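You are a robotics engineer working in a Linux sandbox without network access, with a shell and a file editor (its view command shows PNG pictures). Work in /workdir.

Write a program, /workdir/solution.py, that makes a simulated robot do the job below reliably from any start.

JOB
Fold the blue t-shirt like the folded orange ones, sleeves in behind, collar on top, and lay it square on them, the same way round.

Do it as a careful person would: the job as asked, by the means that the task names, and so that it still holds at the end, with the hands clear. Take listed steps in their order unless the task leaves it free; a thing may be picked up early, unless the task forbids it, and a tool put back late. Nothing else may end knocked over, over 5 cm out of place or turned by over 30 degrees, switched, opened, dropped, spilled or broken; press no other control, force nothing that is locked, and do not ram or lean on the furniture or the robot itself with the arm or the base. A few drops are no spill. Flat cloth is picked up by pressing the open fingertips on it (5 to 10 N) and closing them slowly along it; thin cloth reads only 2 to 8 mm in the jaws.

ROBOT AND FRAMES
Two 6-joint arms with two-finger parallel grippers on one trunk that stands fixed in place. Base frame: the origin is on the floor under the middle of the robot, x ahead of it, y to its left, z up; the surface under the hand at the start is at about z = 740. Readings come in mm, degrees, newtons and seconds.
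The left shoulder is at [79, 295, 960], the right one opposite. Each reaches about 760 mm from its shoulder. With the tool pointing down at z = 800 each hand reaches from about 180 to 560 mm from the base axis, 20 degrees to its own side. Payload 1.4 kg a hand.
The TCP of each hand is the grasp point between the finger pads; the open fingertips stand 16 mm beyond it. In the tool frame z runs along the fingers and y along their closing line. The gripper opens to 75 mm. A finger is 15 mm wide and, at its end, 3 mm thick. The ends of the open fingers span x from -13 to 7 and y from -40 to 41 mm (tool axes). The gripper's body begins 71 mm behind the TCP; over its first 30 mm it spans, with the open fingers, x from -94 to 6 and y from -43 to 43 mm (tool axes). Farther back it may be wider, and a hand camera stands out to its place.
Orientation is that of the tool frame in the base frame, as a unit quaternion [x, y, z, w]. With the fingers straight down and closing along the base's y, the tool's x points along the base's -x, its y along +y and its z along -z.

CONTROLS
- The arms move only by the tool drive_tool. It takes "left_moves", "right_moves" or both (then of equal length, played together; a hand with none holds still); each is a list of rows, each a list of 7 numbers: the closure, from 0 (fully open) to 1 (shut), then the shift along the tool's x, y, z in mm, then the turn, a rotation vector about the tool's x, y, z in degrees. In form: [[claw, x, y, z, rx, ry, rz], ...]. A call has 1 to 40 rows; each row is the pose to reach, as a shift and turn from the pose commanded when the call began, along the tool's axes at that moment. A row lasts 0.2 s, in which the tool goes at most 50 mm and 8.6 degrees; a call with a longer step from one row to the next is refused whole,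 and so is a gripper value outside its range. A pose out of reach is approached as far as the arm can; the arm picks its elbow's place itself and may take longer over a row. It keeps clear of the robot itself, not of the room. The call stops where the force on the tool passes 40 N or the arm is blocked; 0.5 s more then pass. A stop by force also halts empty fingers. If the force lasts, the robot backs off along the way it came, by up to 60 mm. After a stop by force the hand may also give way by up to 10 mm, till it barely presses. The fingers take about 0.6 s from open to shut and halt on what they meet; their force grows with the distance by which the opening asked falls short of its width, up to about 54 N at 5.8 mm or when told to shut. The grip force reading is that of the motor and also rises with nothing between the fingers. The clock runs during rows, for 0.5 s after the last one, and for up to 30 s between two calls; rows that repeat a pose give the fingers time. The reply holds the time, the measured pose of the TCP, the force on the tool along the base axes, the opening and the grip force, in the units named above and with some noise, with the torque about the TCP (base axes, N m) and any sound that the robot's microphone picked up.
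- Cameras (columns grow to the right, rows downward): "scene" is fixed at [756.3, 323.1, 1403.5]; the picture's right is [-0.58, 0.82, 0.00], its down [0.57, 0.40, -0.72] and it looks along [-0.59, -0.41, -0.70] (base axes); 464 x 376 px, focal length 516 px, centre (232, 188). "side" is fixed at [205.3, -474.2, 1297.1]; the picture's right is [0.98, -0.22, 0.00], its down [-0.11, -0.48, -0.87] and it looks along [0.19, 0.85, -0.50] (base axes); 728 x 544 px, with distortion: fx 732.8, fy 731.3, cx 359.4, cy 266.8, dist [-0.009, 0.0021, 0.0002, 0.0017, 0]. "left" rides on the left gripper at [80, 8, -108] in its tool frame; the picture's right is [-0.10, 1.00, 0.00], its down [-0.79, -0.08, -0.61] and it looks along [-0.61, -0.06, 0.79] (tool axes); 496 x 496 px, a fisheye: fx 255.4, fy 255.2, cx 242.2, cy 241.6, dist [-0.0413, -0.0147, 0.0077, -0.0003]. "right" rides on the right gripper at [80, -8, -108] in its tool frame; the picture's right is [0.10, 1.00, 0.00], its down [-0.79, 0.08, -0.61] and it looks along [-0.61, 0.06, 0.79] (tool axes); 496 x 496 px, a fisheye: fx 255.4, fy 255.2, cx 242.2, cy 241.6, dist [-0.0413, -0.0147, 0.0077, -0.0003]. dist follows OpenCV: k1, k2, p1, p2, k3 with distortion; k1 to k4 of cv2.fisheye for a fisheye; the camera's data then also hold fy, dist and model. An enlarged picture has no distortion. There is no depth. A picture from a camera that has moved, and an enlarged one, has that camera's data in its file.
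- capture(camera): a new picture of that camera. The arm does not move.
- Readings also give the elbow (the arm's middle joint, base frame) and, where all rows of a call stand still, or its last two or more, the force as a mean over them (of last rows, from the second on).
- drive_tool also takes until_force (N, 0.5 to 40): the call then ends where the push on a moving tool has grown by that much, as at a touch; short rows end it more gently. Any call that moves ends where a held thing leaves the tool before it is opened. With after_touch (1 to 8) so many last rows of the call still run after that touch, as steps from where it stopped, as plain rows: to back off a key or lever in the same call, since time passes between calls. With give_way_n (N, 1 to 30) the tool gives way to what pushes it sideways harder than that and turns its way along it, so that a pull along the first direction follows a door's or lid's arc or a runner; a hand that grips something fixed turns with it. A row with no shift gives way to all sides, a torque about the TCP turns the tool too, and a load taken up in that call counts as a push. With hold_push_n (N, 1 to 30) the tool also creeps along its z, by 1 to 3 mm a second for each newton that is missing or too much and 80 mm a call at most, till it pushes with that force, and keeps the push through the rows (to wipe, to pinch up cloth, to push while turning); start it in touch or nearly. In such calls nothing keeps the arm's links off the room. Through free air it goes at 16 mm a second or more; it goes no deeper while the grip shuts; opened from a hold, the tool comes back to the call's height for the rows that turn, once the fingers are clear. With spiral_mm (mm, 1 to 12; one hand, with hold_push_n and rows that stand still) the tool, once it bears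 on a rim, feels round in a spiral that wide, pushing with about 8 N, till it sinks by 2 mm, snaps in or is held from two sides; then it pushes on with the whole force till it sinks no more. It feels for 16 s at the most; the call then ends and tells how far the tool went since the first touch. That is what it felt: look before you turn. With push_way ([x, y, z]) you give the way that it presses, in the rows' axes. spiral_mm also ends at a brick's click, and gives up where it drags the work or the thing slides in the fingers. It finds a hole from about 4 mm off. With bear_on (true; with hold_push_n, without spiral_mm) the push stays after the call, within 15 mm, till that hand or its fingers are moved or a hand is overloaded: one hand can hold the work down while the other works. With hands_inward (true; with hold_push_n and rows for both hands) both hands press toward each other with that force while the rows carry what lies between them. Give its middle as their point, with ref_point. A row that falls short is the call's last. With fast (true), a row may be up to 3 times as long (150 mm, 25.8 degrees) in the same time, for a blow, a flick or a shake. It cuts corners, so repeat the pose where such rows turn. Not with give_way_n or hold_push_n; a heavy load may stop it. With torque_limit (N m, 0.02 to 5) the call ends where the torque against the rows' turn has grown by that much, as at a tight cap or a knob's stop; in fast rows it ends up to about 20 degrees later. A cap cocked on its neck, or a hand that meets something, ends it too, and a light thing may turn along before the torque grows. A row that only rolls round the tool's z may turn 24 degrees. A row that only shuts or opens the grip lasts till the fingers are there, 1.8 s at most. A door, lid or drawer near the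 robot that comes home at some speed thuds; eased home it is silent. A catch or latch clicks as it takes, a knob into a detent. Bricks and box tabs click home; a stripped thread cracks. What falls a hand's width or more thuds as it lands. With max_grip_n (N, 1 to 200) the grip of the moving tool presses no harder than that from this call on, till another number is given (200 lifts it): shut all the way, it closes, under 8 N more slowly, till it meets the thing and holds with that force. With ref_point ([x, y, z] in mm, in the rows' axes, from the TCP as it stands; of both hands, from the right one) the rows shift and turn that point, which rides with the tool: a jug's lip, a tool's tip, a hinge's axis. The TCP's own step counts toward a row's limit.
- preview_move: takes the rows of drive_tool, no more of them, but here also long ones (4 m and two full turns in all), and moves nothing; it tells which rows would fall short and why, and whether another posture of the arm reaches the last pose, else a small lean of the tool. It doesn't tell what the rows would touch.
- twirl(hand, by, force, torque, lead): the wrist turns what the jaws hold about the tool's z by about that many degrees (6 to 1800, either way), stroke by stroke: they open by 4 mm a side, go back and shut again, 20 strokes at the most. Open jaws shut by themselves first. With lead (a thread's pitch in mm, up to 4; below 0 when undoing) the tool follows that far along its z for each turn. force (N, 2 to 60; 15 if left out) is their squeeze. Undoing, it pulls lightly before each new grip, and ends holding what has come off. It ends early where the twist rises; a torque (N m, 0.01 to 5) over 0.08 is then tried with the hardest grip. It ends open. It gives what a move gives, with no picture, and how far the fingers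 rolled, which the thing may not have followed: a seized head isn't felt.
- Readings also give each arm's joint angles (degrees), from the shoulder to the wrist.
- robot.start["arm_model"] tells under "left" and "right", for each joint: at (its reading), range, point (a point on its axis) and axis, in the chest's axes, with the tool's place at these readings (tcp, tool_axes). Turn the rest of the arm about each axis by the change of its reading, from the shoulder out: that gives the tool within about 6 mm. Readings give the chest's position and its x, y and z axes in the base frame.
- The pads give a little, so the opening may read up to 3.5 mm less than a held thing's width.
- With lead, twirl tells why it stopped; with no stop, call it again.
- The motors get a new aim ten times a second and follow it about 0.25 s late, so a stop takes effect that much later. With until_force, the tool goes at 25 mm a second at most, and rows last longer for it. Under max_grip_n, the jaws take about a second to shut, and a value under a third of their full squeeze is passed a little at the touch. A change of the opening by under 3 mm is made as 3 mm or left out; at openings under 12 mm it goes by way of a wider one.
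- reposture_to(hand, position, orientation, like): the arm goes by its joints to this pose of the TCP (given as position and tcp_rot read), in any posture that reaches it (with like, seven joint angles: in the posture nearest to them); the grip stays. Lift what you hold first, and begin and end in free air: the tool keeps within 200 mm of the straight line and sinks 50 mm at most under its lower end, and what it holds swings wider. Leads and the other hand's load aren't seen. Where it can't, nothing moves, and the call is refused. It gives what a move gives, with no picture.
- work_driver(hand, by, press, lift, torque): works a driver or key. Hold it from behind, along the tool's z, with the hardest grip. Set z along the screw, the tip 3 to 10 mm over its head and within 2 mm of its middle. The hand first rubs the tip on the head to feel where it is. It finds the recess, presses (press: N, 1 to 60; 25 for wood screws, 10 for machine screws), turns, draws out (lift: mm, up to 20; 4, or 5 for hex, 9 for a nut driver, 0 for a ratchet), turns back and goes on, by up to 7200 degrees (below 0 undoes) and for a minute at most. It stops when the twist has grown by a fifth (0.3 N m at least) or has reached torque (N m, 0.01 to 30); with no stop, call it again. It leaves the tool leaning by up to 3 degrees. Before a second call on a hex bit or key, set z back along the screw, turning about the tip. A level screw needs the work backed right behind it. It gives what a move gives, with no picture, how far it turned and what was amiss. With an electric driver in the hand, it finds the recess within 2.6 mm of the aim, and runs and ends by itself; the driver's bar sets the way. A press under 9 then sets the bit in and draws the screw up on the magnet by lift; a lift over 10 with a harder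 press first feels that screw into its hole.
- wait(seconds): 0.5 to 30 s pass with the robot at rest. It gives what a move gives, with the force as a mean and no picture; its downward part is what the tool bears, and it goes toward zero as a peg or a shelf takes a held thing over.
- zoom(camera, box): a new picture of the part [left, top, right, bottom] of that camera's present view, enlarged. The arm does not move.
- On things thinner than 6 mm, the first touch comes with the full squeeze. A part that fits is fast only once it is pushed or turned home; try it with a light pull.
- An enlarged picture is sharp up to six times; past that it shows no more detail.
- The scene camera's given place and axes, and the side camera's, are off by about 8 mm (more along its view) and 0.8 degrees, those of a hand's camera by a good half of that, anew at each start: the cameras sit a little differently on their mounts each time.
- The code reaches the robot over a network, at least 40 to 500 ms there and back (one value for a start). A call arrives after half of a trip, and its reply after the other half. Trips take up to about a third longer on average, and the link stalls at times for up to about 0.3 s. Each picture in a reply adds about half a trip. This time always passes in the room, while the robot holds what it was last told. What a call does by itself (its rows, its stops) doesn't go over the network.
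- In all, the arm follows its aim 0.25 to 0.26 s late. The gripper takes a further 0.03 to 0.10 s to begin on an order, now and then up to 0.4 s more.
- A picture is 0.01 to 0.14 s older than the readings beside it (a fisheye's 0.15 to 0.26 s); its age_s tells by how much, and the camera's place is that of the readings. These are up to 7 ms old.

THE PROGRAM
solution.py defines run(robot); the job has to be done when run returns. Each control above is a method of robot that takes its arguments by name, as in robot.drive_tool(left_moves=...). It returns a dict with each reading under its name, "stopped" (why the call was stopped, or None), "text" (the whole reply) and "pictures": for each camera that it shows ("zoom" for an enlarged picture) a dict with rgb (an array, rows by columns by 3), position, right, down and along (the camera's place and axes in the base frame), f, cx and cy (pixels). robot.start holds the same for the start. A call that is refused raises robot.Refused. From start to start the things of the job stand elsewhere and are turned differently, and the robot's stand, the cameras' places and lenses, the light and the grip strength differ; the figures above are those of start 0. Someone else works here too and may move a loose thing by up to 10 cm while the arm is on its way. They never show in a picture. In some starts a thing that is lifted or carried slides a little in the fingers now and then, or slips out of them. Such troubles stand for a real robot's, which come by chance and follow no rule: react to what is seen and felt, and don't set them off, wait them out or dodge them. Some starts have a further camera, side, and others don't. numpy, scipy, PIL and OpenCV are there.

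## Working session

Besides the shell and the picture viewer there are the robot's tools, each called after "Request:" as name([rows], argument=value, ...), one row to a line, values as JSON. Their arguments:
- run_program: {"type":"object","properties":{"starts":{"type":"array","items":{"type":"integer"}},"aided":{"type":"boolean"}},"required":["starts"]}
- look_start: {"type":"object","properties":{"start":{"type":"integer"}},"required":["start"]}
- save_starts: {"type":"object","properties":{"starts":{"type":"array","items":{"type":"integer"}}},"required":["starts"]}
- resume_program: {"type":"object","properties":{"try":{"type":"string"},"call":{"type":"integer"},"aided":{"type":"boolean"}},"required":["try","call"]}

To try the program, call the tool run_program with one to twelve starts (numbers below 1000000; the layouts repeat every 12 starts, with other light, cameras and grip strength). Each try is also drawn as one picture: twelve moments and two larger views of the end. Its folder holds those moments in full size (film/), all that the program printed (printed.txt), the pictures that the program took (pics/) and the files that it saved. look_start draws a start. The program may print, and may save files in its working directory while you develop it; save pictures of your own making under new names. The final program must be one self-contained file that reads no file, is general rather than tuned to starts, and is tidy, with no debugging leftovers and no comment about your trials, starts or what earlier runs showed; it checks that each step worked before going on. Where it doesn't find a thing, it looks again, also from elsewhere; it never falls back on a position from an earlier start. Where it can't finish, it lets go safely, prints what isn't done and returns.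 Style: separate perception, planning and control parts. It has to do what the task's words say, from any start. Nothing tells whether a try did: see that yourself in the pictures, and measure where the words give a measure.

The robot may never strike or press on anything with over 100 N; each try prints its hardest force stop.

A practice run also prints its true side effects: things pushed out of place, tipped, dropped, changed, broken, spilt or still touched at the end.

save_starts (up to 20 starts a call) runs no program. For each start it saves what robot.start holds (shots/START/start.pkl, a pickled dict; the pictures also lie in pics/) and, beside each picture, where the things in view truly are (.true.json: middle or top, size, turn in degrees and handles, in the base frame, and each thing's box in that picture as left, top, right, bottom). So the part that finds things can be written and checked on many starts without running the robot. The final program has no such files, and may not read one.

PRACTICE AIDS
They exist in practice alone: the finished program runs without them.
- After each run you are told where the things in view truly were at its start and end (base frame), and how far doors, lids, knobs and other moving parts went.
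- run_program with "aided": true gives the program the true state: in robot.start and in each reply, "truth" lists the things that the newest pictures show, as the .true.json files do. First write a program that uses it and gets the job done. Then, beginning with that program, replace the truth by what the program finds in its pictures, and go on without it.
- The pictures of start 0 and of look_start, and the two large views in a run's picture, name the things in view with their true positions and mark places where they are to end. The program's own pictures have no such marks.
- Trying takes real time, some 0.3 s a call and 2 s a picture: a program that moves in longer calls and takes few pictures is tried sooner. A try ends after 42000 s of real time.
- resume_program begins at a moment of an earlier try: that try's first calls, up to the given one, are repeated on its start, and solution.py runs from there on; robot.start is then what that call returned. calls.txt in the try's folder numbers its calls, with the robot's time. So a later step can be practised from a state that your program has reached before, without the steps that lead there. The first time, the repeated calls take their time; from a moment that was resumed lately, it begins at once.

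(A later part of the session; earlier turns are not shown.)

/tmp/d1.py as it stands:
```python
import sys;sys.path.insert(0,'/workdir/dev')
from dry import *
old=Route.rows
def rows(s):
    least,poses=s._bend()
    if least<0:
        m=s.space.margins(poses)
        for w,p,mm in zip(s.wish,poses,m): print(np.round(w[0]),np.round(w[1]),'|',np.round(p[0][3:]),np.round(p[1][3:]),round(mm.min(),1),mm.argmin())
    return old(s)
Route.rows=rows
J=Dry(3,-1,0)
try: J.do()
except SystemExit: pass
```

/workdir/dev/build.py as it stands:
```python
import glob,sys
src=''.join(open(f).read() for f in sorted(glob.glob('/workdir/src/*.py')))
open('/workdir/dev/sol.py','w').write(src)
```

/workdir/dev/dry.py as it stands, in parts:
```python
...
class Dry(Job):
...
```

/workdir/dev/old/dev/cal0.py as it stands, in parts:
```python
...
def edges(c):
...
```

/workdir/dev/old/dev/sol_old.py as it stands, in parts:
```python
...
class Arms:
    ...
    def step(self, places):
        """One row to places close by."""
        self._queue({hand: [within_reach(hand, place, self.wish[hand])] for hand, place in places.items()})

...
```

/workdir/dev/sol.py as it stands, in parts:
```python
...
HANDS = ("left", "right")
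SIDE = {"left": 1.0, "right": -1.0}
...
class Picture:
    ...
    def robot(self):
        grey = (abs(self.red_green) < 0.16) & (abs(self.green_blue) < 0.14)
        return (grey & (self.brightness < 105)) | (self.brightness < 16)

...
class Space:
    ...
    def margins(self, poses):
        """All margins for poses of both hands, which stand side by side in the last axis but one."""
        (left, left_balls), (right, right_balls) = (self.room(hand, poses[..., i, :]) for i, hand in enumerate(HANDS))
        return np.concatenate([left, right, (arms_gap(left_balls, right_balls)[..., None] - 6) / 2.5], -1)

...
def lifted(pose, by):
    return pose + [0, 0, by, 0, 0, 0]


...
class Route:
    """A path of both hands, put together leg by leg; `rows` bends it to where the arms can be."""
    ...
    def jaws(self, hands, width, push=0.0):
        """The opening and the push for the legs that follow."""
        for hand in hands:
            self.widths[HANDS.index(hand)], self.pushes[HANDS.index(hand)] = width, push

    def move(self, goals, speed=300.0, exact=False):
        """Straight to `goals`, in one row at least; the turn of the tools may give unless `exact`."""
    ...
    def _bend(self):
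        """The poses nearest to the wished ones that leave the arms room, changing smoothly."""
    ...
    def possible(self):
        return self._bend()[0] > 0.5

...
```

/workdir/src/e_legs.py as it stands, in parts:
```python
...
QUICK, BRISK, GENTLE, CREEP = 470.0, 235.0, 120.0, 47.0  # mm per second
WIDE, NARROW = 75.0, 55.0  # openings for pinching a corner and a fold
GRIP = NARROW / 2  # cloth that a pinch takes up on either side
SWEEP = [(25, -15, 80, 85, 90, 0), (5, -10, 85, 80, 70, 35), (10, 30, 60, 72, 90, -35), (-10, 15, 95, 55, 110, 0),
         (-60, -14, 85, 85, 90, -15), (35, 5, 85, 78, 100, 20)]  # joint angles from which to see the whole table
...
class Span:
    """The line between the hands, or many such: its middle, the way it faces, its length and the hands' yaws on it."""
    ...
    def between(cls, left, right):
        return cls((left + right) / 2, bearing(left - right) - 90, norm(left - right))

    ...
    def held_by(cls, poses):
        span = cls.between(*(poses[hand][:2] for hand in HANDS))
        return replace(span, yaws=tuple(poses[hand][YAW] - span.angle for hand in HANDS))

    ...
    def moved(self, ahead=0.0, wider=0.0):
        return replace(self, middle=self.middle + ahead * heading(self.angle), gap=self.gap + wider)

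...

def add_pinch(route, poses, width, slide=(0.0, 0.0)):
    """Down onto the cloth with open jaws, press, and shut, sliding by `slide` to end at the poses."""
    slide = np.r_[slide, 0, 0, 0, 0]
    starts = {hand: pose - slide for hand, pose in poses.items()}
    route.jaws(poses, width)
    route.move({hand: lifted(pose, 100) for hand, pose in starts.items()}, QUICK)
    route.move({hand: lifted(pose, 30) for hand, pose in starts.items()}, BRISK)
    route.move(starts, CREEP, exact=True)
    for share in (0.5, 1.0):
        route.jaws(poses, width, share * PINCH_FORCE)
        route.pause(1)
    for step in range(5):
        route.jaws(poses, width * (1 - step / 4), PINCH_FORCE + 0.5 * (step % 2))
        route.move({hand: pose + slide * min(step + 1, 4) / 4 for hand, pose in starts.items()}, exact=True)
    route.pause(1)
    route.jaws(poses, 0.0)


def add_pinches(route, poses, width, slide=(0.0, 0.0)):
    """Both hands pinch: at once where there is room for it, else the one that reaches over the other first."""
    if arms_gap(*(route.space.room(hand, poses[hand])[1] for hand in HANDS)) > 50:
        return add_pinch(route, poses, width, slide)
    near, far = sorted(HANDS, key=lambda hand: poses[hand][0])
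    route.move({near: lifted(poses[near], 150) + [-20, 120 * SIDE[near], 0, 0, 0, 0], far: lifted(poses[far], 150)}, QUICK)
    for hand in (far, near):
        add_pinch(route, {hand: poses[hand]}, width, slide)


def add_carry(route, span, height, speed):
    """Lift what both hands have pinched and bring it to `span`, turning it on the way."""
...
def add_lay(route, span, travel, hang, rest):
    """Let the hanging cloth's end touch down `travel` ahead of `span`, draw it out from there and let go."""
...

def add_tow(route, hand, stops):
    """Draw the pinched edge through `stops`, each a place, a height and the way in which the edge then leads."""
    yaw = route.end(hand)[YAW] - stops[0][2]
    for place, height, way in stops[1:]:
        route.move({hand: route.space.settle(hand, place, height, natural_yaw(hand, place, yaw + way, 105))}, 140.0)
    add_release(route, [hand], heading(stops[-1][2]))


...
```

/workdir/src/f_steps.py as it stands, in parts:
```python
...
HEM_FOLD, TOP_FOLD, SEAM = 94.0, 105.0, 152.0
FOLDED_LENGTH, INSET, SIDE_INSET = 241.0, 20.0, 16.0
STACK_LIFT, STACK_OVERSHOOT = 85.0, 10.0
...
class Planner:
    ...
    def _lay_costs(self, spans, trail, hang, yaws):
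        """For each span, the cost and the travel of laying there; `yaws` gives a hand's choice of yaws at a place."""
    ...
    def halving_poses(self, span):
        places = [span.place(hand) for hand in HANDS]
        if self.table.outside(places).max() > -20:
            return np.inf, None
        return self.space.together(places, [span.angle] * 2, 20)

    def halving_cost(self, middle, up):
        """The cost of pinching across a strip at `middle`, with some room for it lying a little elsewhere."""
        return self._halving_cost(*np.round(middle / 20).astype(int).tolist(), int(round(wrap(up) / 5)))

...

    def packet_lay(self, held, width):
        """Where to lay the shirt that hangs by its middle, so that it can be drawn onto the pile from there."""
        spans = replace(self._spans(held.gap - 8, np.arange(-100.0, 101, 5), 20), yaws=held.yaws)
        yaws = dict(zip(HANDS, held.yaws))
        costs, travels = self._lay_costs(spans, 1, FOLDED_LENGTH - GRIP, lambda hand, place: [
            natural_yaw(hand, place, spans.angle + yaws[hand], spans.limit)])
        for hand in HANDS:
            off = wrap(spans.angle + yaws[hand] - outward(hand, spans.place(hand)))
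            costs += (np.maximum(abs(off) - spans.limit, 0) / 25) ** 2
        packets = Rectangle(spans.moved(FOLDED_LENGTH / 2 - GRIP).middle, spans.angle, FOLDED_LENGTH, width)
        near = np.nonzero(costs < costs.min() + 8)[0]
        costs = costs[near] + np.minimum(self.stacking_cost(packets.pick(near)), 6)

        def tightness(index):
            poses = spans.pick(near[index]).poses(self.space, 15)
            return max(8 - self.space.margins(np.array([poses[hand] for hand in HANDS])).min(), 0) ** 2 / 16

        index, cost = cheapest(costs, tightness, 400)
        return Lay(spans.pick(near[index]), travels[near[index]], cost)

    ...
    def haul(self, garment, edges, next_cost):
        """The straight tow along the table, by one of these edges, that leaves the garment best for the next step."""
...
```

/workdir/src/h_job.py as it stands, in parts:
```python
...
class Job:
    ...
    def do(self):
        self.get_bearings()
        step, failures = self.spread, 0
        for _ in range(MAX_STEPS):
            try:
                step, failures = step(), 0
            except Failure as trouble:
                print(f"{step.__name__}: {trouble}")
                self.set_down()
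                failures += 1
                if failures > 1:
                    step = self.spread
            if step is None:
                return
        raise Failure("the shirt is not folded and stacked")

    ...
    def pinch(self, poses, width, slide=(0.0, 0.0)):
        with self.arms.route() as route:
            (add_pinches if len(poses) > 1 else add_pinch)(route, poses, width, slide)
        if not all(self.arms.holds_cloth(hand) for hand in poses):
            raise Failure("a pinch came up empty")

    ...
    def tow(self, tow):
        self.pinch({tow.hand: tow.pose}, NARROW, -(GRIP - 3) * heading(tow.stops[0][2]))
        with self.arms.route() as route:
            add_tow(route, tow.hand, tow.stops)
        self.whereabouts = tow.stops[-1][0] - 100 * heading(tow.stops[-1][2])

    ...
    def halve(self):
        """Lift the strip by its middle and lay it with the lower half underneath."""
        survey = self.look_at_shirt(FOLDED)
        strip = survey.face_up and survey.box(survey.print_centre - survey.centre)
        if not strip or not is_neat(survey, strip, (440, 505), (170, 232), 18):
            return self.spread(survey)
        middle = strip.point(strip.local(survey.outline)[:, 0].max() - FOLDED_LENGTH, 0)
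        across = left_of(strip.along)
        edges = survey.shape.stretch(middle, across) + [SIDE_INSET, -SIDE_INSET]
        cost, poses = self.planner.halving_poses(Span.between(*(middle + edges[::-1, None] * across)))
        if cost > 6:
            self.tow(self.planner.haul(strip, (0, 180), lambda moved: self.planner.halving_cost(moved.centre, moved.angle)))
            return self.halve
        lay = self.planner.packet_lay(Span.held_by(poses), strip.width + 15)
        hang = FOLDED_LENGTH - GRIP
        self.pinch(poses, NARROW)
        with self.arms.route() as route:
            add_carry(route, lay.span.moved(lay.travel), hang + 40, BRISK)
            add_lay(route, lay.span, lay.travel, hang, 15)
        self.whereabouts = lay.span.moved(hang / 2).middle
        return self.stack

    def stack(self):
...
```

```bash
cd /workdir; python3 - <<'E'
import re
p='src/e_legs.py';s=open(p).read()
s=s.replace('''def add_pinch(route, poses, width, slide=(0.0, 0.0)):''','''def add_pinch(route, poses, width, slide=(0.0, 0.0), hover=100.0):''')
s=s.replace('''route.move({hand: lifted(pose, 100) for hand, pose in starts.items()}, QUICK)''','''route.move({hand: lifted(pose, hover) for hand, pose in starts.items()}, QUICK)''')
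s=s.replace('''    route.move({near: lifted(poses[near], 150) + [-20, 120 * SIDE[near], 0, 0, 0, 0], far: lifted(poses[far], 150)}, QUICK)
    for hand in (far, near):
        add_pinch(route, {hand: poses[hand]}, width, slide)
''','''    aside = poses[near] + [-10, 120 * SIDE[near], 0, 0, 0, 0]
    route.jaws(HANDS, width)
    route.move({near: lifted(aside, 130), far: lifted(poses[far], 150)}, QUICK)
    route.move({near: lifted(aside, 60), far: lifted(poses[far], 100)}, BRISK)
    add_pinch(route, {far: poses[far]}, width, slide)
    add_pinch(route, {near: poses[near]}, width, slide, 45.0)
''')
s=s.replace('''def add_tow(route''','''def add_halving(route, lay):
    """Lift the strip by its middle and lay it down doubled."""
    add_carry(route, lay.span.moved(lay.travel), HALF_HANG + 40, BRISK)
    add_lay(route, lay.span, lay.travel, HALF_HANG, 15)


def add_tow(route''')
s=s.replace('''SWEEP = [''','''FOLDED_LENGTH = 241.0
HALF_HANG = FOLDED_LENGTH - GRIP
SWEEP = [''',1)
open(p,'w').write(s)
p='src/f_steps.py';s=open(p).read()
s=s.replace("FOLDED_LENGTH, INSET, SIDE_INSET = 241.0, 20.0, 16.0","INSET, SIDE_INSET = 20.0, 16.0")
s=s.replace("self._lay_costs(spans, 1, FOLDED_LENGTH - GRIP,","self._lay_costs(spans, 1, HALF_HANG,")
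s=s.replace('''    def packet_lay(self''','''    def halving(self, span, width, start):
        """The poses that pinch across the strip at this span, and its lay; nothing if that is out of reach."""
        cost, poses = self.halving_poses(span)
        if cost > 6:
            return None
        lay = self.packet_lay(Span.held_by(poses), width)
        route = Route(self.space, start)
        add_pinches(route, poses, NARROW)
        add_halving(route, lay)
        return (poses, lay) if route.possible() else None

    def packet_lay(self''')
open(p,'w').write(s)
p='src/h_job.py';s=open(p).read()
a=s.index("        cost, poses = self.planner.halving_poses(");b=s.index("        return self.stack\n",a)
s=s[:a]+'''        plan = self.planner.halving(Span.between(*(middle + edges[::-1, None] * across)), strip.width + 15, self.arms.row)
        if not plan:
            self.tow(self.planner.haul(strip, (0, 180), lambda moved: self.planner.halving_cost(moved.centre, moved.angle)))
            return self.halve
        poses, lay = plan
        self.pinch(poses, NARROW)
        with self.arms.route() as route:
            add_halving(route, lay)
        self.whereabouts = lay.span.moved(HALF_HANG / 2).middle
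'''+s[b:]
s=s.replace("except Failure as trouble:\n                print(f\"{step.__name__}","except (Failure, self.arms.robot.Refused) as trouble:\n                print(f\"{step.__name__}")
open(p,'w').write(s)
E
python3 dev/build.py; (python3 dev/dry.py /tmp/a.png 0,1,1 0,-1,1 1,1,1 1,-1,1 2,1,1 2,-1,1 3,-1,0 4,-1,1 5,1,1 5,-1,1 6,1,1 6,-1,1 > /tmp/a.txt 2>&1 & python3 dev/dry.py /tmp/b.png 7,1,1 7,-1,1 8,1,1 8,-1,1 9,1,1 9,-1,1 10,1,1 10,-1,1 11,1,1 11,-1,1 > /tmp/b.txt 2>&1; wait); cat /tmp/a.txt /tmp/b.txt | grep -v '^      pinch' | cut -c1-170
```

```text
Traceback (most recent call last):
  File "/workdir/dev/sol.py", line 1505, in route
    self.play(route.rows())
              ~~~~~~~~~~^^
  File "/workdir/dev/sol.py", line 921, in rows
    raise Unreachable("the arms have no room for this move")
sol.Unreachable: the arms have no room for this move
Traceback (most recent call last):
  File "/workdir/dev/sol.py", line 1505, in route
    self.play(route.rows())
              ~~~~~~~~~~^^
  File "/workdir/dev/sol.py", line 921, in rows
    raise Unreachable("the arms have no room for this move")
sol.Unreachable: the arms have no room for this move
LAYOUT 0,1,1
 home [300. 160.] -5.0 385.0 3.5
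   fold 0.0 rank 0 lay [520.  40.] -10.0 -337.25 1.8 left [array([83.7,  5. ]), array([83.7, 10. ])]
   tucked
   packet [480. 120.] 5.0 238.5 1.3 [-90. -90.]
halve: the arms have no room for this move
   SET DOWN
  time 17 sim 30
LAYOUT 0,-1,1
 home [300. 160.] -5.0 385.0 3.5
   fold 0.0 rank 0 lay [520. 160.] -5.0 -362.25 1.0 right [array([86.3,  0. ]), array([86.3, 20. ])]
   tucked
   packet [540.  60.] -20.0 213.5 1.7 [90. 90.]
   tow right [597.1 -40. ] -110 -> [ 549.2 -412.5] -94 pile -3
  time 16 sim 62
LAYOUT 1,1,1
 home [300. 160.] -5.0 385.0 3.1
   fold 0.0 rank 0 lay [500.  20.] -20.0 -362.25 1.3 left [array([83.7,  5. ]), array([83.7, 10. ])]
   tucked
   packet [340. 220.] 20.0 238.5 2.6 [-90. -90.]
halve: the arms have no room for this move
   SET DOWN
  time 17 sim 31
LAYOUT 1,-1,1
 home [300. 160.] -5.0 385.0 3.1
   fold 0.0 rank 0 lay [520. 160.] -5.0 -362.25 1.0 right [array([86.3,  0. ]), array([86.3, 20. ])]
   tucked
   packet [340. 220.] -5.0 238.5 1.6 [90. 90.]
   tow right [421.2 138.1] -95 -> [ 460.1 -466.3] -80 pile 9
  time 16 sim 64
LAYOUT 2,1,1
 home [300. -20.] 0.0 385.0 3.3
   fold 0.0 rank 0 lay [560.   0.] -5.0 -362.25 1.4 left [array([-101.4,    0. ]), array([88.6,  0. ])]
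   tucked
   packet [ 480. -100.] -10.0 238.5 1.0 [-90. -90.]
   tow right [ 554.  -189.8] -100 -> [ 469.  -493.6] -107 pile -17
  time 14 sim 61
LAYOUT 2,-1,1
 home [300. -20.] 0.0 385.0 3.3
   fold 0.0 rank 0 lay [540. 200.] 0.0 -362.25 1.1 right [array([91.4,  0. ]), array([91.4,  0. ])]
   tucked
   packet [ 500. -100.] -5.0 213.5 1.3 [ 90. 100.]
   tow right [ 581.2 -181.9] -95 -> [ 468.9 -493.8] -107 pile -17
  time 14 sim 63
LAYOUT 3,-1,0
 home [320. 100.] -5.0 350.0 4.4
   fold 0.0 rank 0 lay [300.  40.] 0.0 362.25 0.0 None [array([-103.7,    0. ]), array([86.3, 20. ])]
   fold 0.0 rank 0 lay [540. 160.] -5.0 -362.25 1.1 right [array([91.4,  0. ]), array([91.4,  0. ])]
   tucked
   packet [440. 180.] -30.0 238.5 2.1 [90. 90.]
   tow left [478.8  71.6] -120 -> [463.1  13.7] -116 pile -5
   tow right [463.   13.6] -116 -> [ 427.5 -418.3] -95 pile -5
  time 18 sim 90
LAYOUT 4,-1,1
 home [ 320. -280.] 10.0 350.0 6.9
   fold 0.0 rank 0 lay [ 540. -300.] 15.0 -362.25 5.1 right [array([-78.6,  25. ]), array([-68.6,  30. ])]
   tucked
   tow left [ 416.  -130.7] 105 -> [416.3 109.3] 97 pile -69
   packet [ 440. -220.] -5.0 213.5 2.8 [70. 90.]
   tow right [ 521.3 -301.9] -95 -> [  55.1 -610.8] -158 pile -69
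  time 15 sim 74
LAYOUT 5,1,1
 home [200. 400.] 30.0 440.0 33.4
   fold 1.5 rank 1 lay [360. 300.] -5.0 337.25 21.7 left [array([121.3,   0. ]), array([101.3,  40. ])]
   tucked
   tow left [415.9  98.2] 265 -> [273.6 -56.2] 247 pile 32
   tow left [432.8 313.4] 67 -> [485.2 342.6] 60 pile 32
   packet [340. 240.] 15.0 238.5 6.1 [-110.  -70.]
   tow left [406.3 333.2] 105 -> [358.7 369.8] 116 pile 32
   tow left [422.6 236.7] -64 -> [450.9 226.8] -58 pile 32
   tow left [371.8 351.5] 122 -> [343.7 361.8] 128 pile 32
   tow left [434.6 245.5] -52 -> [458.5 227.4] -50 pile 32
   tow left [362.6 340. ] 131 -> [335.9 353.6] 134 pile 32
   tow left [336.2 353.8] 134 -> [310.5 369.3] 136 pile 32
   tow left [417.4 267.1] -44 -> [439.1 246.3] -44 pile 32
   tow left [332.3 348.7] 136 -> [308.1 366.5] 137 pile 32
   tow left [417.  266.5] -43 -> [439.1 246.2] -43 pile 32
   tow left [330.  346.4] 137 -> [305.5 363.6] 139 pile 32
   tow left [416.8 265.8] -41 -> [439.3 246. ] -41 pile 32
   tow left [328.1 343.8] 139 -> [305.6 363.6] 139 pile 32
   tow left [416.8 265.8] -41 -> [439.3 246. ] -41 pile 32
   tow left [328.1 343.8] 139 -> [305.6 363.6] 139 pile 32
   tow left [416.8 265.8] -41 -> [439.3 246. ] -41 pile 32
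   tow left [328.1 343.8] 139 -> [305.6 363.6] 139 pile 32
   tow left [416.8 265.8] -41 -> [439.3 246. ] -41 pile 32
Traceback (most recent call last):
  File "/workdir/dev/dry.py", line 69, in <module>
    try: J.do()
         ~~~~^^
  File "/workdir/dev/sol.py", line 1577, in do
    raise Failure("the shirt is not folded and stacked")
sol.Failure: the shirt is not folded and stacked
LAYOUT 7,1,1
 home [300. 160.] -5.0 385.0 3.3
   fold 0.0 rank 0 lay [560.   0.] 0.0 -362.25 1.4 left [array([-96.3,   0. ]), array([83.7, 10. ])]
   tucked
   packet [400. -80.] -15.0 238.5 1.6 [270. 270.]
   tow right [ 465.3 -176.6] -105 -> [ 406.3 -501.9] -102 pile -12
  time 17 sim 61
LAYOUT 7,-1,1
 home [300. 160.] -5.0 385.0 3.3
   fold 0.0 rank 0 lay [520. 160.] -5.0 -362.25 1.0 right [array([86.3,  0. ]), array([86.3, 20. ])]
   tucked
   packet [440. 140.] -15.0 238.5 2.5 [ 90. 100.]
   tow right [505.4  45.4] -105 -> [ 406.3 -502.1] -101 pile -12
  time 16 sim 63
LAYOUT 8,1,1
 home [ 320. -200.] 5.0 350.0 6.4
   fold 0.0 rank 0 lay [ 520. -240.] 5.0 -362.25 3.5 left [array([-76.3,  30. ]), array([-76.3,  20. ])]
   tucked
   tow left [426.1 -40.1] 95 -> [436.4  19. ] 92 pile -32
   packet [ 340. -200.] -30.0 238.5 1.9 [260. 270.]
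   tow right [ 378.4 -310. ] -120 -> [  62.7 -770.7] -121 pile -32
  time 15 sim 72
LAYOUT 8,-1,1
 home [ 320. -200.] 5.0 350.0 6.4
   fold 0.0 rank 0 lay [ 520. -300.] 15.0 -362.25 4.0 right [array([-83.6,  25. ]), array([-73.6,  20. ])]
   tucked
   tow left [ 396.2 -130.8] 105 -> [431.7 136.9] 92 pile -32
   packet [ 340. -220.] -30.0 213.5 1.6 [90. 80.]
   tow right [ 378.8 -328.4] -120 -> [  62.5 -771. ] -122 pile -32
  time 17 sim 73
LAYOUT 9,1,1
 home [300.  40.] 0.0 385.0 2.9
   fold 0.0 rank 0 lay [540.  20.] -10.0 -337.25 2.0 left [array([88.6,  0. ]), array([88.6,  0. ])]
   tucked
   packet [520. -60.] 0.0 238.5 0.9 [-90. -90.]
   tow right [ 607.8 -135.8] -90 -> [ 468.7 -440.2] -115 pile -25
  time 14 sim 61
LAYOUT 9,-1,1
 home [300.  40.] 0.0 385.0 2.9
   fold 0.0 rank 0 lay [540. 140.] -5.0 -362.25 1.1 right [array([91.4,  0. ]), array([91.4, 10. ])]
   tucked
   packet [560.  40.] -10.0 213.5 0.9 [90. 90.]
   tow right [633.6 -48.6] -100 -> [ 468.7 -440.4] -114 pile -25
  time 14 sim 62
LAYOUT 10,1,1
 home [300. 120.] -5.0 385.0 3.4
   fold 0.0 rank 0 lay [540.  60.] -5.0 -337.25 2.2 left [array([83.7,  0. ]), array([83.7,  5. ])]
   tucked
   packet [320. 240.] 30.0 213.5 3.2 [-90. -80.]
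   tow right [435.4 217.5] -60 -> [ 501.4 -412.5] -66 pile 24
  time 14 sim 63
LAYOUT 10,-1,1
 home [300. 120.] -5.0 385.0 3.4
   fold 0.0 rank 0 lay [520. 160.] -5.0 -362.25 1.1 right [array([86.3,  0. ]), array([86.3, 15. ])]
   tucked
   packet [320. 240.] -10.0 238.5 2.9 [90. 90.]
   tow right [393.6 151.3] -100 -> [ 501.5 -412.6] -67 pile 24
  time 14 sim 64
LAYOUT 11,1,1
 home [300. 160.] -5.0 385.0 2.6
   fold 0.0 rank 0 lay [480.  20.] -25.0 -362.25 2.8 left [array([83.7,  5. ]), array([83.7, 10. ])]
   tucked
   packet [580.  40.] -15.0 188.5 2.9 [-90.  80.]
   tow right [645.3 -56.6] -105 -> [ 544.8 -362.4] -110 pile -20
  time 16 sim 63
LAYOUT 11,-1,1
 home [300. 160.] -5.0 385.0 2.6
   fold 0.0 rank 0 lay [520. 160.] -5.0 -362.25 1.0 right [array([86.3,  0. ]), array([86.3, 20. ])]
   tucked
   packet [560.  40.] -10.0 213.5 0.9 [90. 90.]
   tow right [633.6 -48.7] -100 -> [ 544.7 -362.7] -109 pile -20
  time 15 sim 63
```

```bash
cd /workdir; sed -i 's/J=Dry(3,-1,0)/J=Dry(*map(int,sys.argv[1].split(",")))/' /tmp/d1.py; python3 /tmp/d1.py 0,1,1 2>&1 | tail -62 | head -40;  python3 /tmp/d1.py 1,1,1 2>&1 | awk '$(NF-1)<1' | tail -22
```

```text
Traceback (most recent call last):
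  File "/workdir/dev/sol.py", line 1505, in route
    self.play(route.rows())
              ~~~~~~~~~~^^
  File "/tmp/d1.py", line 9, in rows
    return old(s)
  File "/workdir/dev/sol.py", line 921, in rows
    raise Unreachable("the arms have no room for this move")
sol.Unreachable: the arms have no room for this move
 home [300. 160.] -5.0 385.0 3.5
   fold 0.0 rank 0 lay [520.  40.] -10.0 -337.25 1.8 left [array([83.7,  5. ]), array([83.7, 10. ])]
      pinch [572. 324.  84.   5.] [527. -83.  84.  10.]
      pinch [ 407.  270. -100.    0.] [ 346. -136.   80.    0.]
   tucked
   packet [480. 120.] 5.0 238.5 1.3 [-90. -90.]
      pinch [ 412. -139.  -10.   25.]
[ 249.  173. 1107.  -34.   29.   -1.] [ 249. -173. 1107.   34.   28.    0.] | [-34.  29.  -1.] [34. 28.  0.] 5.2 3
[ 262.  145. 1085.  -32.   29.   -1.] [ 249. -173. 1107.   34.   28.    0.] | [-32.  29.  -1.] [34. 29.  0.] 6.7 11
[ 275.  117. 1063.  -30.   28.   -1.] [ 249. -173. 1107.   34.   28.    0.] | [-30.  29.  -0.] [34. 29.  0.] 6.9 11
[ 289.   89. 1040.  -28.   28.   -0.] [ 249. -173. 1107.   34.   28.    0.] | [-28.  28.  -0.] [34. 29.  0.] 6.9 11
[ 302.   61. 1018.  -26.   28.   -0.] [ 249. -173. 1107.   34.   28.    0.] | [-26.  28.  -0.] [34. 29.  0.] 6.9 11
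[315.  33. 996. -24.  27.  -0.] [ 249. -173. 1107.   34.   28.    0.] | [-24.  28.  -0.] [34. 29.  0.] 6.9 11
[328.   5. 974. -22.  27.  -0.] [ 249. -173. 1107.   34.   28.    0.] | [-22.  28.  -0.] [34. 29.  0.] 6.9 11
[342. -23. 951. -20.  27.  -0.] [ 249. -173. 1107.   34.   28.    0.] | [-20.  28.  -0.] [34. 29.  0.] 6.9 11
[355. -51. 929. -18.  26.  -0.] [ 249. -173. 1107.   34.   28.    0.] | [-18.  28.   0.] [34. 29.  0.] 6.9 11
[368. -79. 907. -16.  26.  -0.] [ 249. -173. 1107.   34.   28.    0.] | [-16.  28.   0.] [34. 29.  0.] 6.9 11
[ 381. -107.  885.  -14.   26.   -0.] [ 249. -173. 1107.   34.   28.    0.] | [-14.  28.   0.] [34. 29.  0.] 6.9 11
[ 394. -135.  862.  -12.   25.   -0.] [ 249. -173. 1107.   34.   28.    0.] | [-12.  28.   0.] [34. 29.  0.] 6.9 11
[ 408. -163.  840.  -10.   25.    0.] [ 249. -173. 1107.   34.   28.    0.] | [-11.  31.  -3.] [34. 29.  0.] 6.9 11
[ 408. -163.  805.  -10.   25.    0.] [ 249. -173. 1107.   34.   28.    0.] | [-11.  30.  -3.] [34. 29.  0.] 6.9 11
[ 408. -163.  770.  -10.   25.    0.] [ 249. -173. 1107.   34.   28.    0.] | [-10.  27.  -0.] [34. 29.  0.] 1.0 2
[ 408. -163.  740.  -10.   25.   -0.] [ 249. -173. 1107.   34.   28.    0.] | [-10.  25.   0.] [34. 29.  0.] -4.1 2
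[ 409. -157.  740.  -10.   25.    0.] [ 249. -173. 1107.   34.   28.    0.] | [-10.  25.   0.] [34. 29.  0.] 1.7 2
[ 410. -151.  740.  -10.   25.    0.] [ 249. -173. 1107.   34.   28.    0.] | [-10.  25.   0.] [34. 29.  0.] 6.3 2
[ 411. -145.  740.  -10.   25.    0.] [ 249. -173. 1107.   34.   28.    0.] | [-10.  25.   0.] [34. 29.  0.] 6.9 11
[ 412. -139.  740.  -10.   25.    0.] [ 249. -173. 1107.   34.   28.    0.] | [-10.  25.   0.] [34. 29.  0.] 6.9 11
[ 412. -139.  740.  -10.   25.    0.] [ 249. -173. 1107.   34.   28.    0.] | [-10.  25.   0.] [34. 29.  0.] 6.9 11
halve: the arms have no room for this move
   SET DOWN
    self.play(route.rows())
              ~~~~~~~~~~^^
   tucked
      pinch [ 362. -137.  -20.   15.]
[ 354. -160.  740.  -20.   15.   -0.] [ 249. -173. 1107.   34.   28.    0.] | [-20.  15.   0.] [34. 30.  0.] -0.9 2
```

View /tmp/b.png

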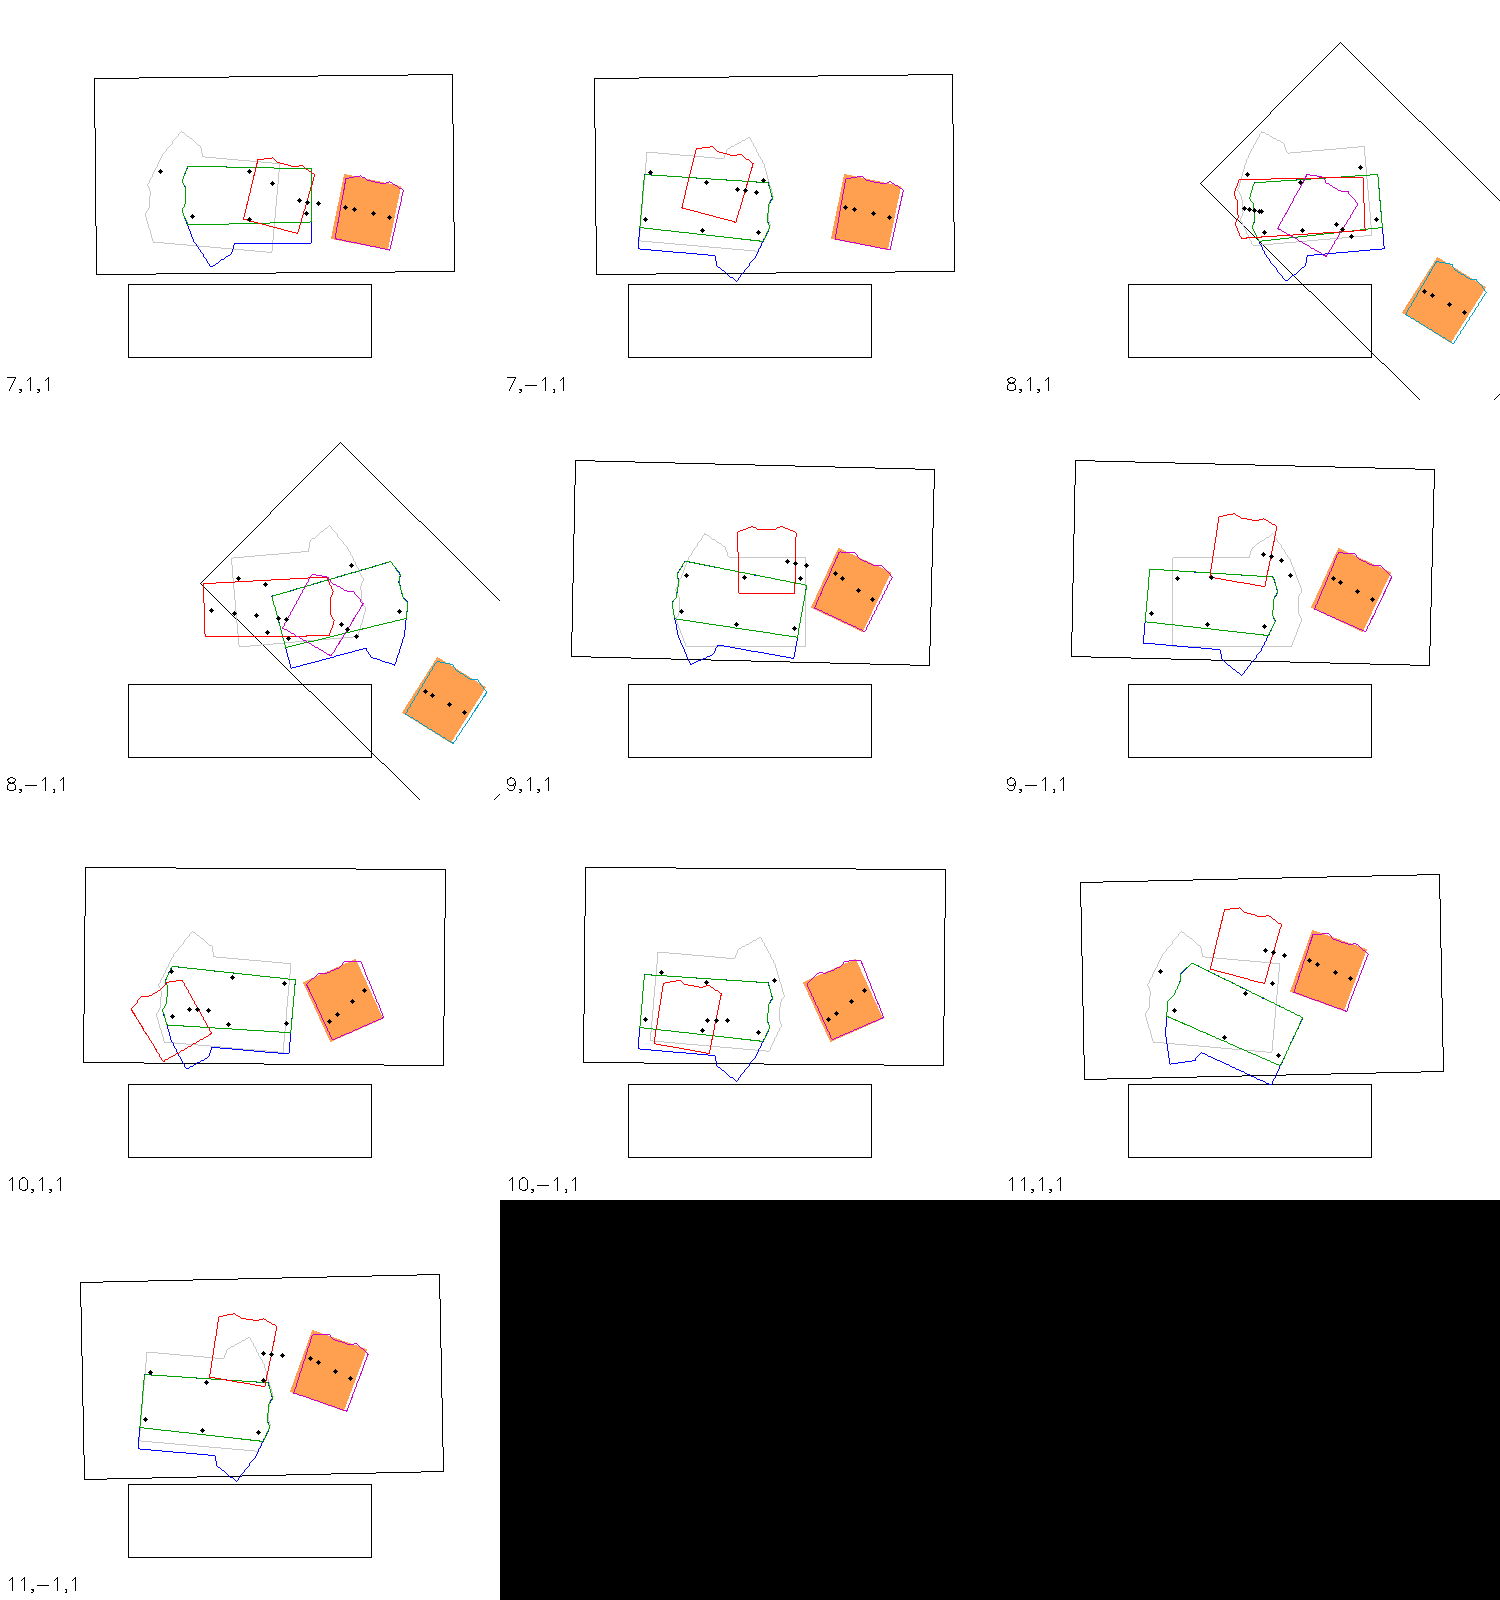

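```bash
cd /workdir; cat > /tmp/d2.py <<'E'
import sys;sys.path.insert(0,'/workdir/dev')
from dry import *
def possible(s):
    least,poses=s._bend()
    if least<=.5:
        m=s.space.margins(poses)
        for k,(w,p,mm) in enumerate(zip(s.wish,poses,m)):
            if mm.min()<4 or k%4==0: print(k,np.round(w[0]),np.round(w[1]),'|',np.round(p[0][3:]),np.round(p[1][3:]),round(mm.min(),1),mm.argmin())
        raise SystemExit
    return least>.5
Route.possible=possible
J=Dry(*map(int,sys.argv[1].split(",")))
try: J.do()
except SystemExit: pass
E
python3 /tmp/d2.py 0,1,1;  python3 /tmp/d2.py 1,1,1
```

```text
 home [300. 160.] -5.0 385.0 3.5
   fold 0.0 rank 0 lay [520.  40.] -10.0 -337.25 1.8 left [array([83.7,  5. ]), array([83.7, 10. ])]
      pinch [572. 324.  84.   5.] [527. -83.  84.  10.]
      pinch [ 407.  270. -100.    0.] [ 346. -136.   80.    0.]
   tucked
   packet [480. 120.] 5.0 238.5 1.3 [-90. -90.]
0 [ 249.  173. 1107.  -34.   29.   -1.] [ 249. -173. 1107.   34.   28.    0.] | [-34.  29.  -1.] [34. 28.  0.] 5.2 3
4 [ 286.  179. 1021.  -25.   31.   -0.] [ 351.  -95. 1028.   18.   29.    0.] | [-25.  31.  -0.] [18. 29.  1.] 28.0 3
8 [323. 186. 935. -16.  33.  -0.] [453. -17. 949.   2.  29.   0.] | [-16.  33.  -0.] [ 3. 32.  2.] 38.0 16
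12 [351. 190. 835. -10.  35.   0.] [529.  41. 865. -10.  30.   0.] | [-10.  35.   0.] [-9. 34.  3.] 8.3 10
16 [351. 190. 800. -10.  35.   0.] [529.  41. 770. -10.  30.   0.] | [-10.  35.   0.] [-10.  31.   0.] 8.2 10
20 [351. 190. 800. -10.  35.   0.] [529.  41. 740. -10.  30.   0.] | [-10.  35.   0.] [-10.  30.   0.] 7.6 10
24 [356. 130. 792. -10.  35.   0.] [529.  41. 740. -10.  30.   0.] | [-12.  37.   0.] [-9. 30.  0.] 7.7 10
28 [361.  70. 740. -10.  35.  -0.] [529.  41. 740. -10.  30.   0.] | [-10.  35.   0.] [-10.  30.   0.] 8.0 10
32 [361.  70. 740. -10.  35.   0.] [529.  41. 740. -10.  30.   0.] | [-10.  35.   0.] [-10.  30.   0.] 8.6 10
36 [361.  70. 820. -10.  35.   0.] [529.  41. 820. -10.  30.   0.] | [-9. 32.  2.] [-9. 30.  3.] 4.7 16
37 [382.  83. 837. -15.  23.   0.] [545.  40. 837. -14.  26.  10.] | [-15.  22.   3.] [-13.  22.  14.] -0.5 16
38 [403.  95. 855. -20.  12.   0.] [560.  39. 855. -19.  23.  19.] | [-19.   7.   5.] [-18.  17.  23.] -1.8 16
39 [424. 108. 872. -25.   0.  -0.] [575.  38. 872. -23.  19.  29.] | [-21.  -5.   2.] [-20.  10.  33.] 1.8 10
40 [447. 119. 889. -30.   3.   1.] [589.  38. 889. -28.  19.  33.] | [-25.  -0.   0.] [-23.   9.  38.] 4.4 10
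44 [538. 163. 959. -50.  16.  12.] [643.  39. 959. -45.  12.  50.] | [-48.  16.  10.] [-43.   7.  53.] 6.1 16
48 [635. 200. 994. -70.  20.  35.] [691.  47. 994. -63.  -2.  65.] | [-69.  20.  33.] [-62.  -5.  66.] 10.2 16
52 [710. 222. 974. -85.  10.  46.] [725.  60. 974. -77. -21.  80.] | [-85.  10.  46.] [-76. -22.  80.] 10.5 10
56 [631. 215. 904. -85.   6.  24.] [645.  53. 904. -74. -12.  43.] | [-85.   6.  24.] [-74. -12.  44.] 12.5 10
60 [528. 206. 790. -85.   0.   0.] [542.  44. 790. -70. -10.  16.] | [-85.   0.  -0.] [-69. -11.  16.] 12.2 16
64 [453. 199. 755. -85.   0.   0.] [467.  37. 755. -67.  -4.   4.] | [-85.   0.  -0.] [-66.  -4.   4.] 7.7 16
68 [418. 196. 815. -85.   0.   0.] [432.  34. 815. -67.  -4.   4.] | [-85.   0.  -0.] [-66.  -4.   4.] 8.1 16
 home [300. 160.] -5.0 385.0 3.1
   fold 0.0 rank 0 lay [500.  20.] -20.0 -362.25 1.3 left [array([83.7,  5. ]), array([83.7, 10. ])]
      pinch [572. 324.  84.   5.] [527. -83.  84.  10.]
      pinch [428. 266.  70.   0.] [ 299. -122.   70.    0.]
   tucked
   packet [340. 220.] 20.0 238.5 2.6 [-90. -90.]
0 [ 249.  173. 1107.  -34.   29.    1.] [ 249. -173. 1107.   34.   28.    0.] | [-34.  29.   1.] [34. 28.  0.] 5.1 3
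4 [ 284.  183. 1012.  -28.   30.    0.] [ 353.  -96. 1020.   12.   27.    0.] | [-28.  30.   0.] [13. 28.  1.] 27.3 11
8 [320. 193. 917. -23.  30.   0.] [457. -19. 933.  -9.  26.   0.] | [-23.  30.   0.] [-9. 28.  2.] 32.0 11
12 [338. 198. 800. -20.  30.   0.] [509.  19. 840. -20.  25.   0.] | [-20.  30.   0.] [-19.  27.   2.] 10.1 10
16 [338. 198. 800. -20.  30.   0.] [509.  19. 740. -20.  25.   0.] | [-20.  30.   0.] [-20.  25.   0.] 11.8 10
20 [338. 198. 800. -20.  30.   0.] [509.  19. 740. -20.  25.   0.] | [-20.  30.   0.] [-20.  25.   0.] 11.8 10
24 [345. 108. 789. -20.  30.   0.] [509.  19. 740. -20.  25.   0.] | [-20.  30.   0.] [-20.  25.  -0.] 8.3 16
28 [348.  78. 740. -20.  30.   0.] [509.  19. 740. -20.  25.   0.] | [-20.  30.   0.] [-20.  25.   0.] 7.7 16
32 [348.  78. 740. -20.  30.   0.] [509.  19. 740. -20.  25.   0.] | [-20.  30.   0.] [-20.  25.   0.] 7.8 16
36 [360.  99. 837. -23.  20.   0.] [516.  32. 837. -23.  21.   9.] | [-22.  19.   0.] [-24.  21.   9.] 1.7 16
37 [371. 120. 855. -27.  10.   0.] [522.  45. 855. -25.  17.  18.] | [-24.   5.   1.] [-27.  18.  18.] -0.8 16
38 [383. 141. 872. -30.   0.   0.] [528.  58. 872. -28.  12.  27.] | [-26.  -6.   1.] [-29.  12.  28.] 1.4 16
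39 [395. 162. 889. -33.   0.   0.] [534.  71. 889. -31.  12.  31.] | [-29.  -6.   0.] [-30.  10.  32.] 1.7 16
40 [408. 182. 907. -37.   0.   0.] [540.  84. 907. -33.  11.  35.] | [-32.  -4.  -0.] [-33.   9.  37.] 3.0 16
44 [457. 263. 976. -50.   7.   7.] [563. 138. 976. -44.   4.  50.] | [-48.   6.   6.] [-43.   3.  52.] 7.8 16
48 [536. 379. 994. -70.   4.  20.] [592. 225. 994. -60. -21.  77.] | [-69.   3.  19.] [-60. -21.  78.] 14.1 10
52 [511. 370. 937. -70.   2.  10.] [567. 215. 937. -59. -17.  63.] | [-70.   2.  10.] [-59. -17.  63.] 16.8 3
56 [412. 334. 847. -70.   0.   0.] [468. 179. 847. -55. -10.  29.] | [-70.   0.  -0.] [-55. -11.  29.] 12.0 16
60 [312. 297. 755. -70.   0.   0.] [368. 143. 755. -50.  -3.   3.] | [-70.   0.  -0.] [-50.  -3.   3.] 6.8 16
64 [260. 278. 755. -70.   0.   0.] [316. 124. 755. -50.  -3.   3.] | [-70.   0.  -0.] [-50.  -4.   3.] 6.7 16
```

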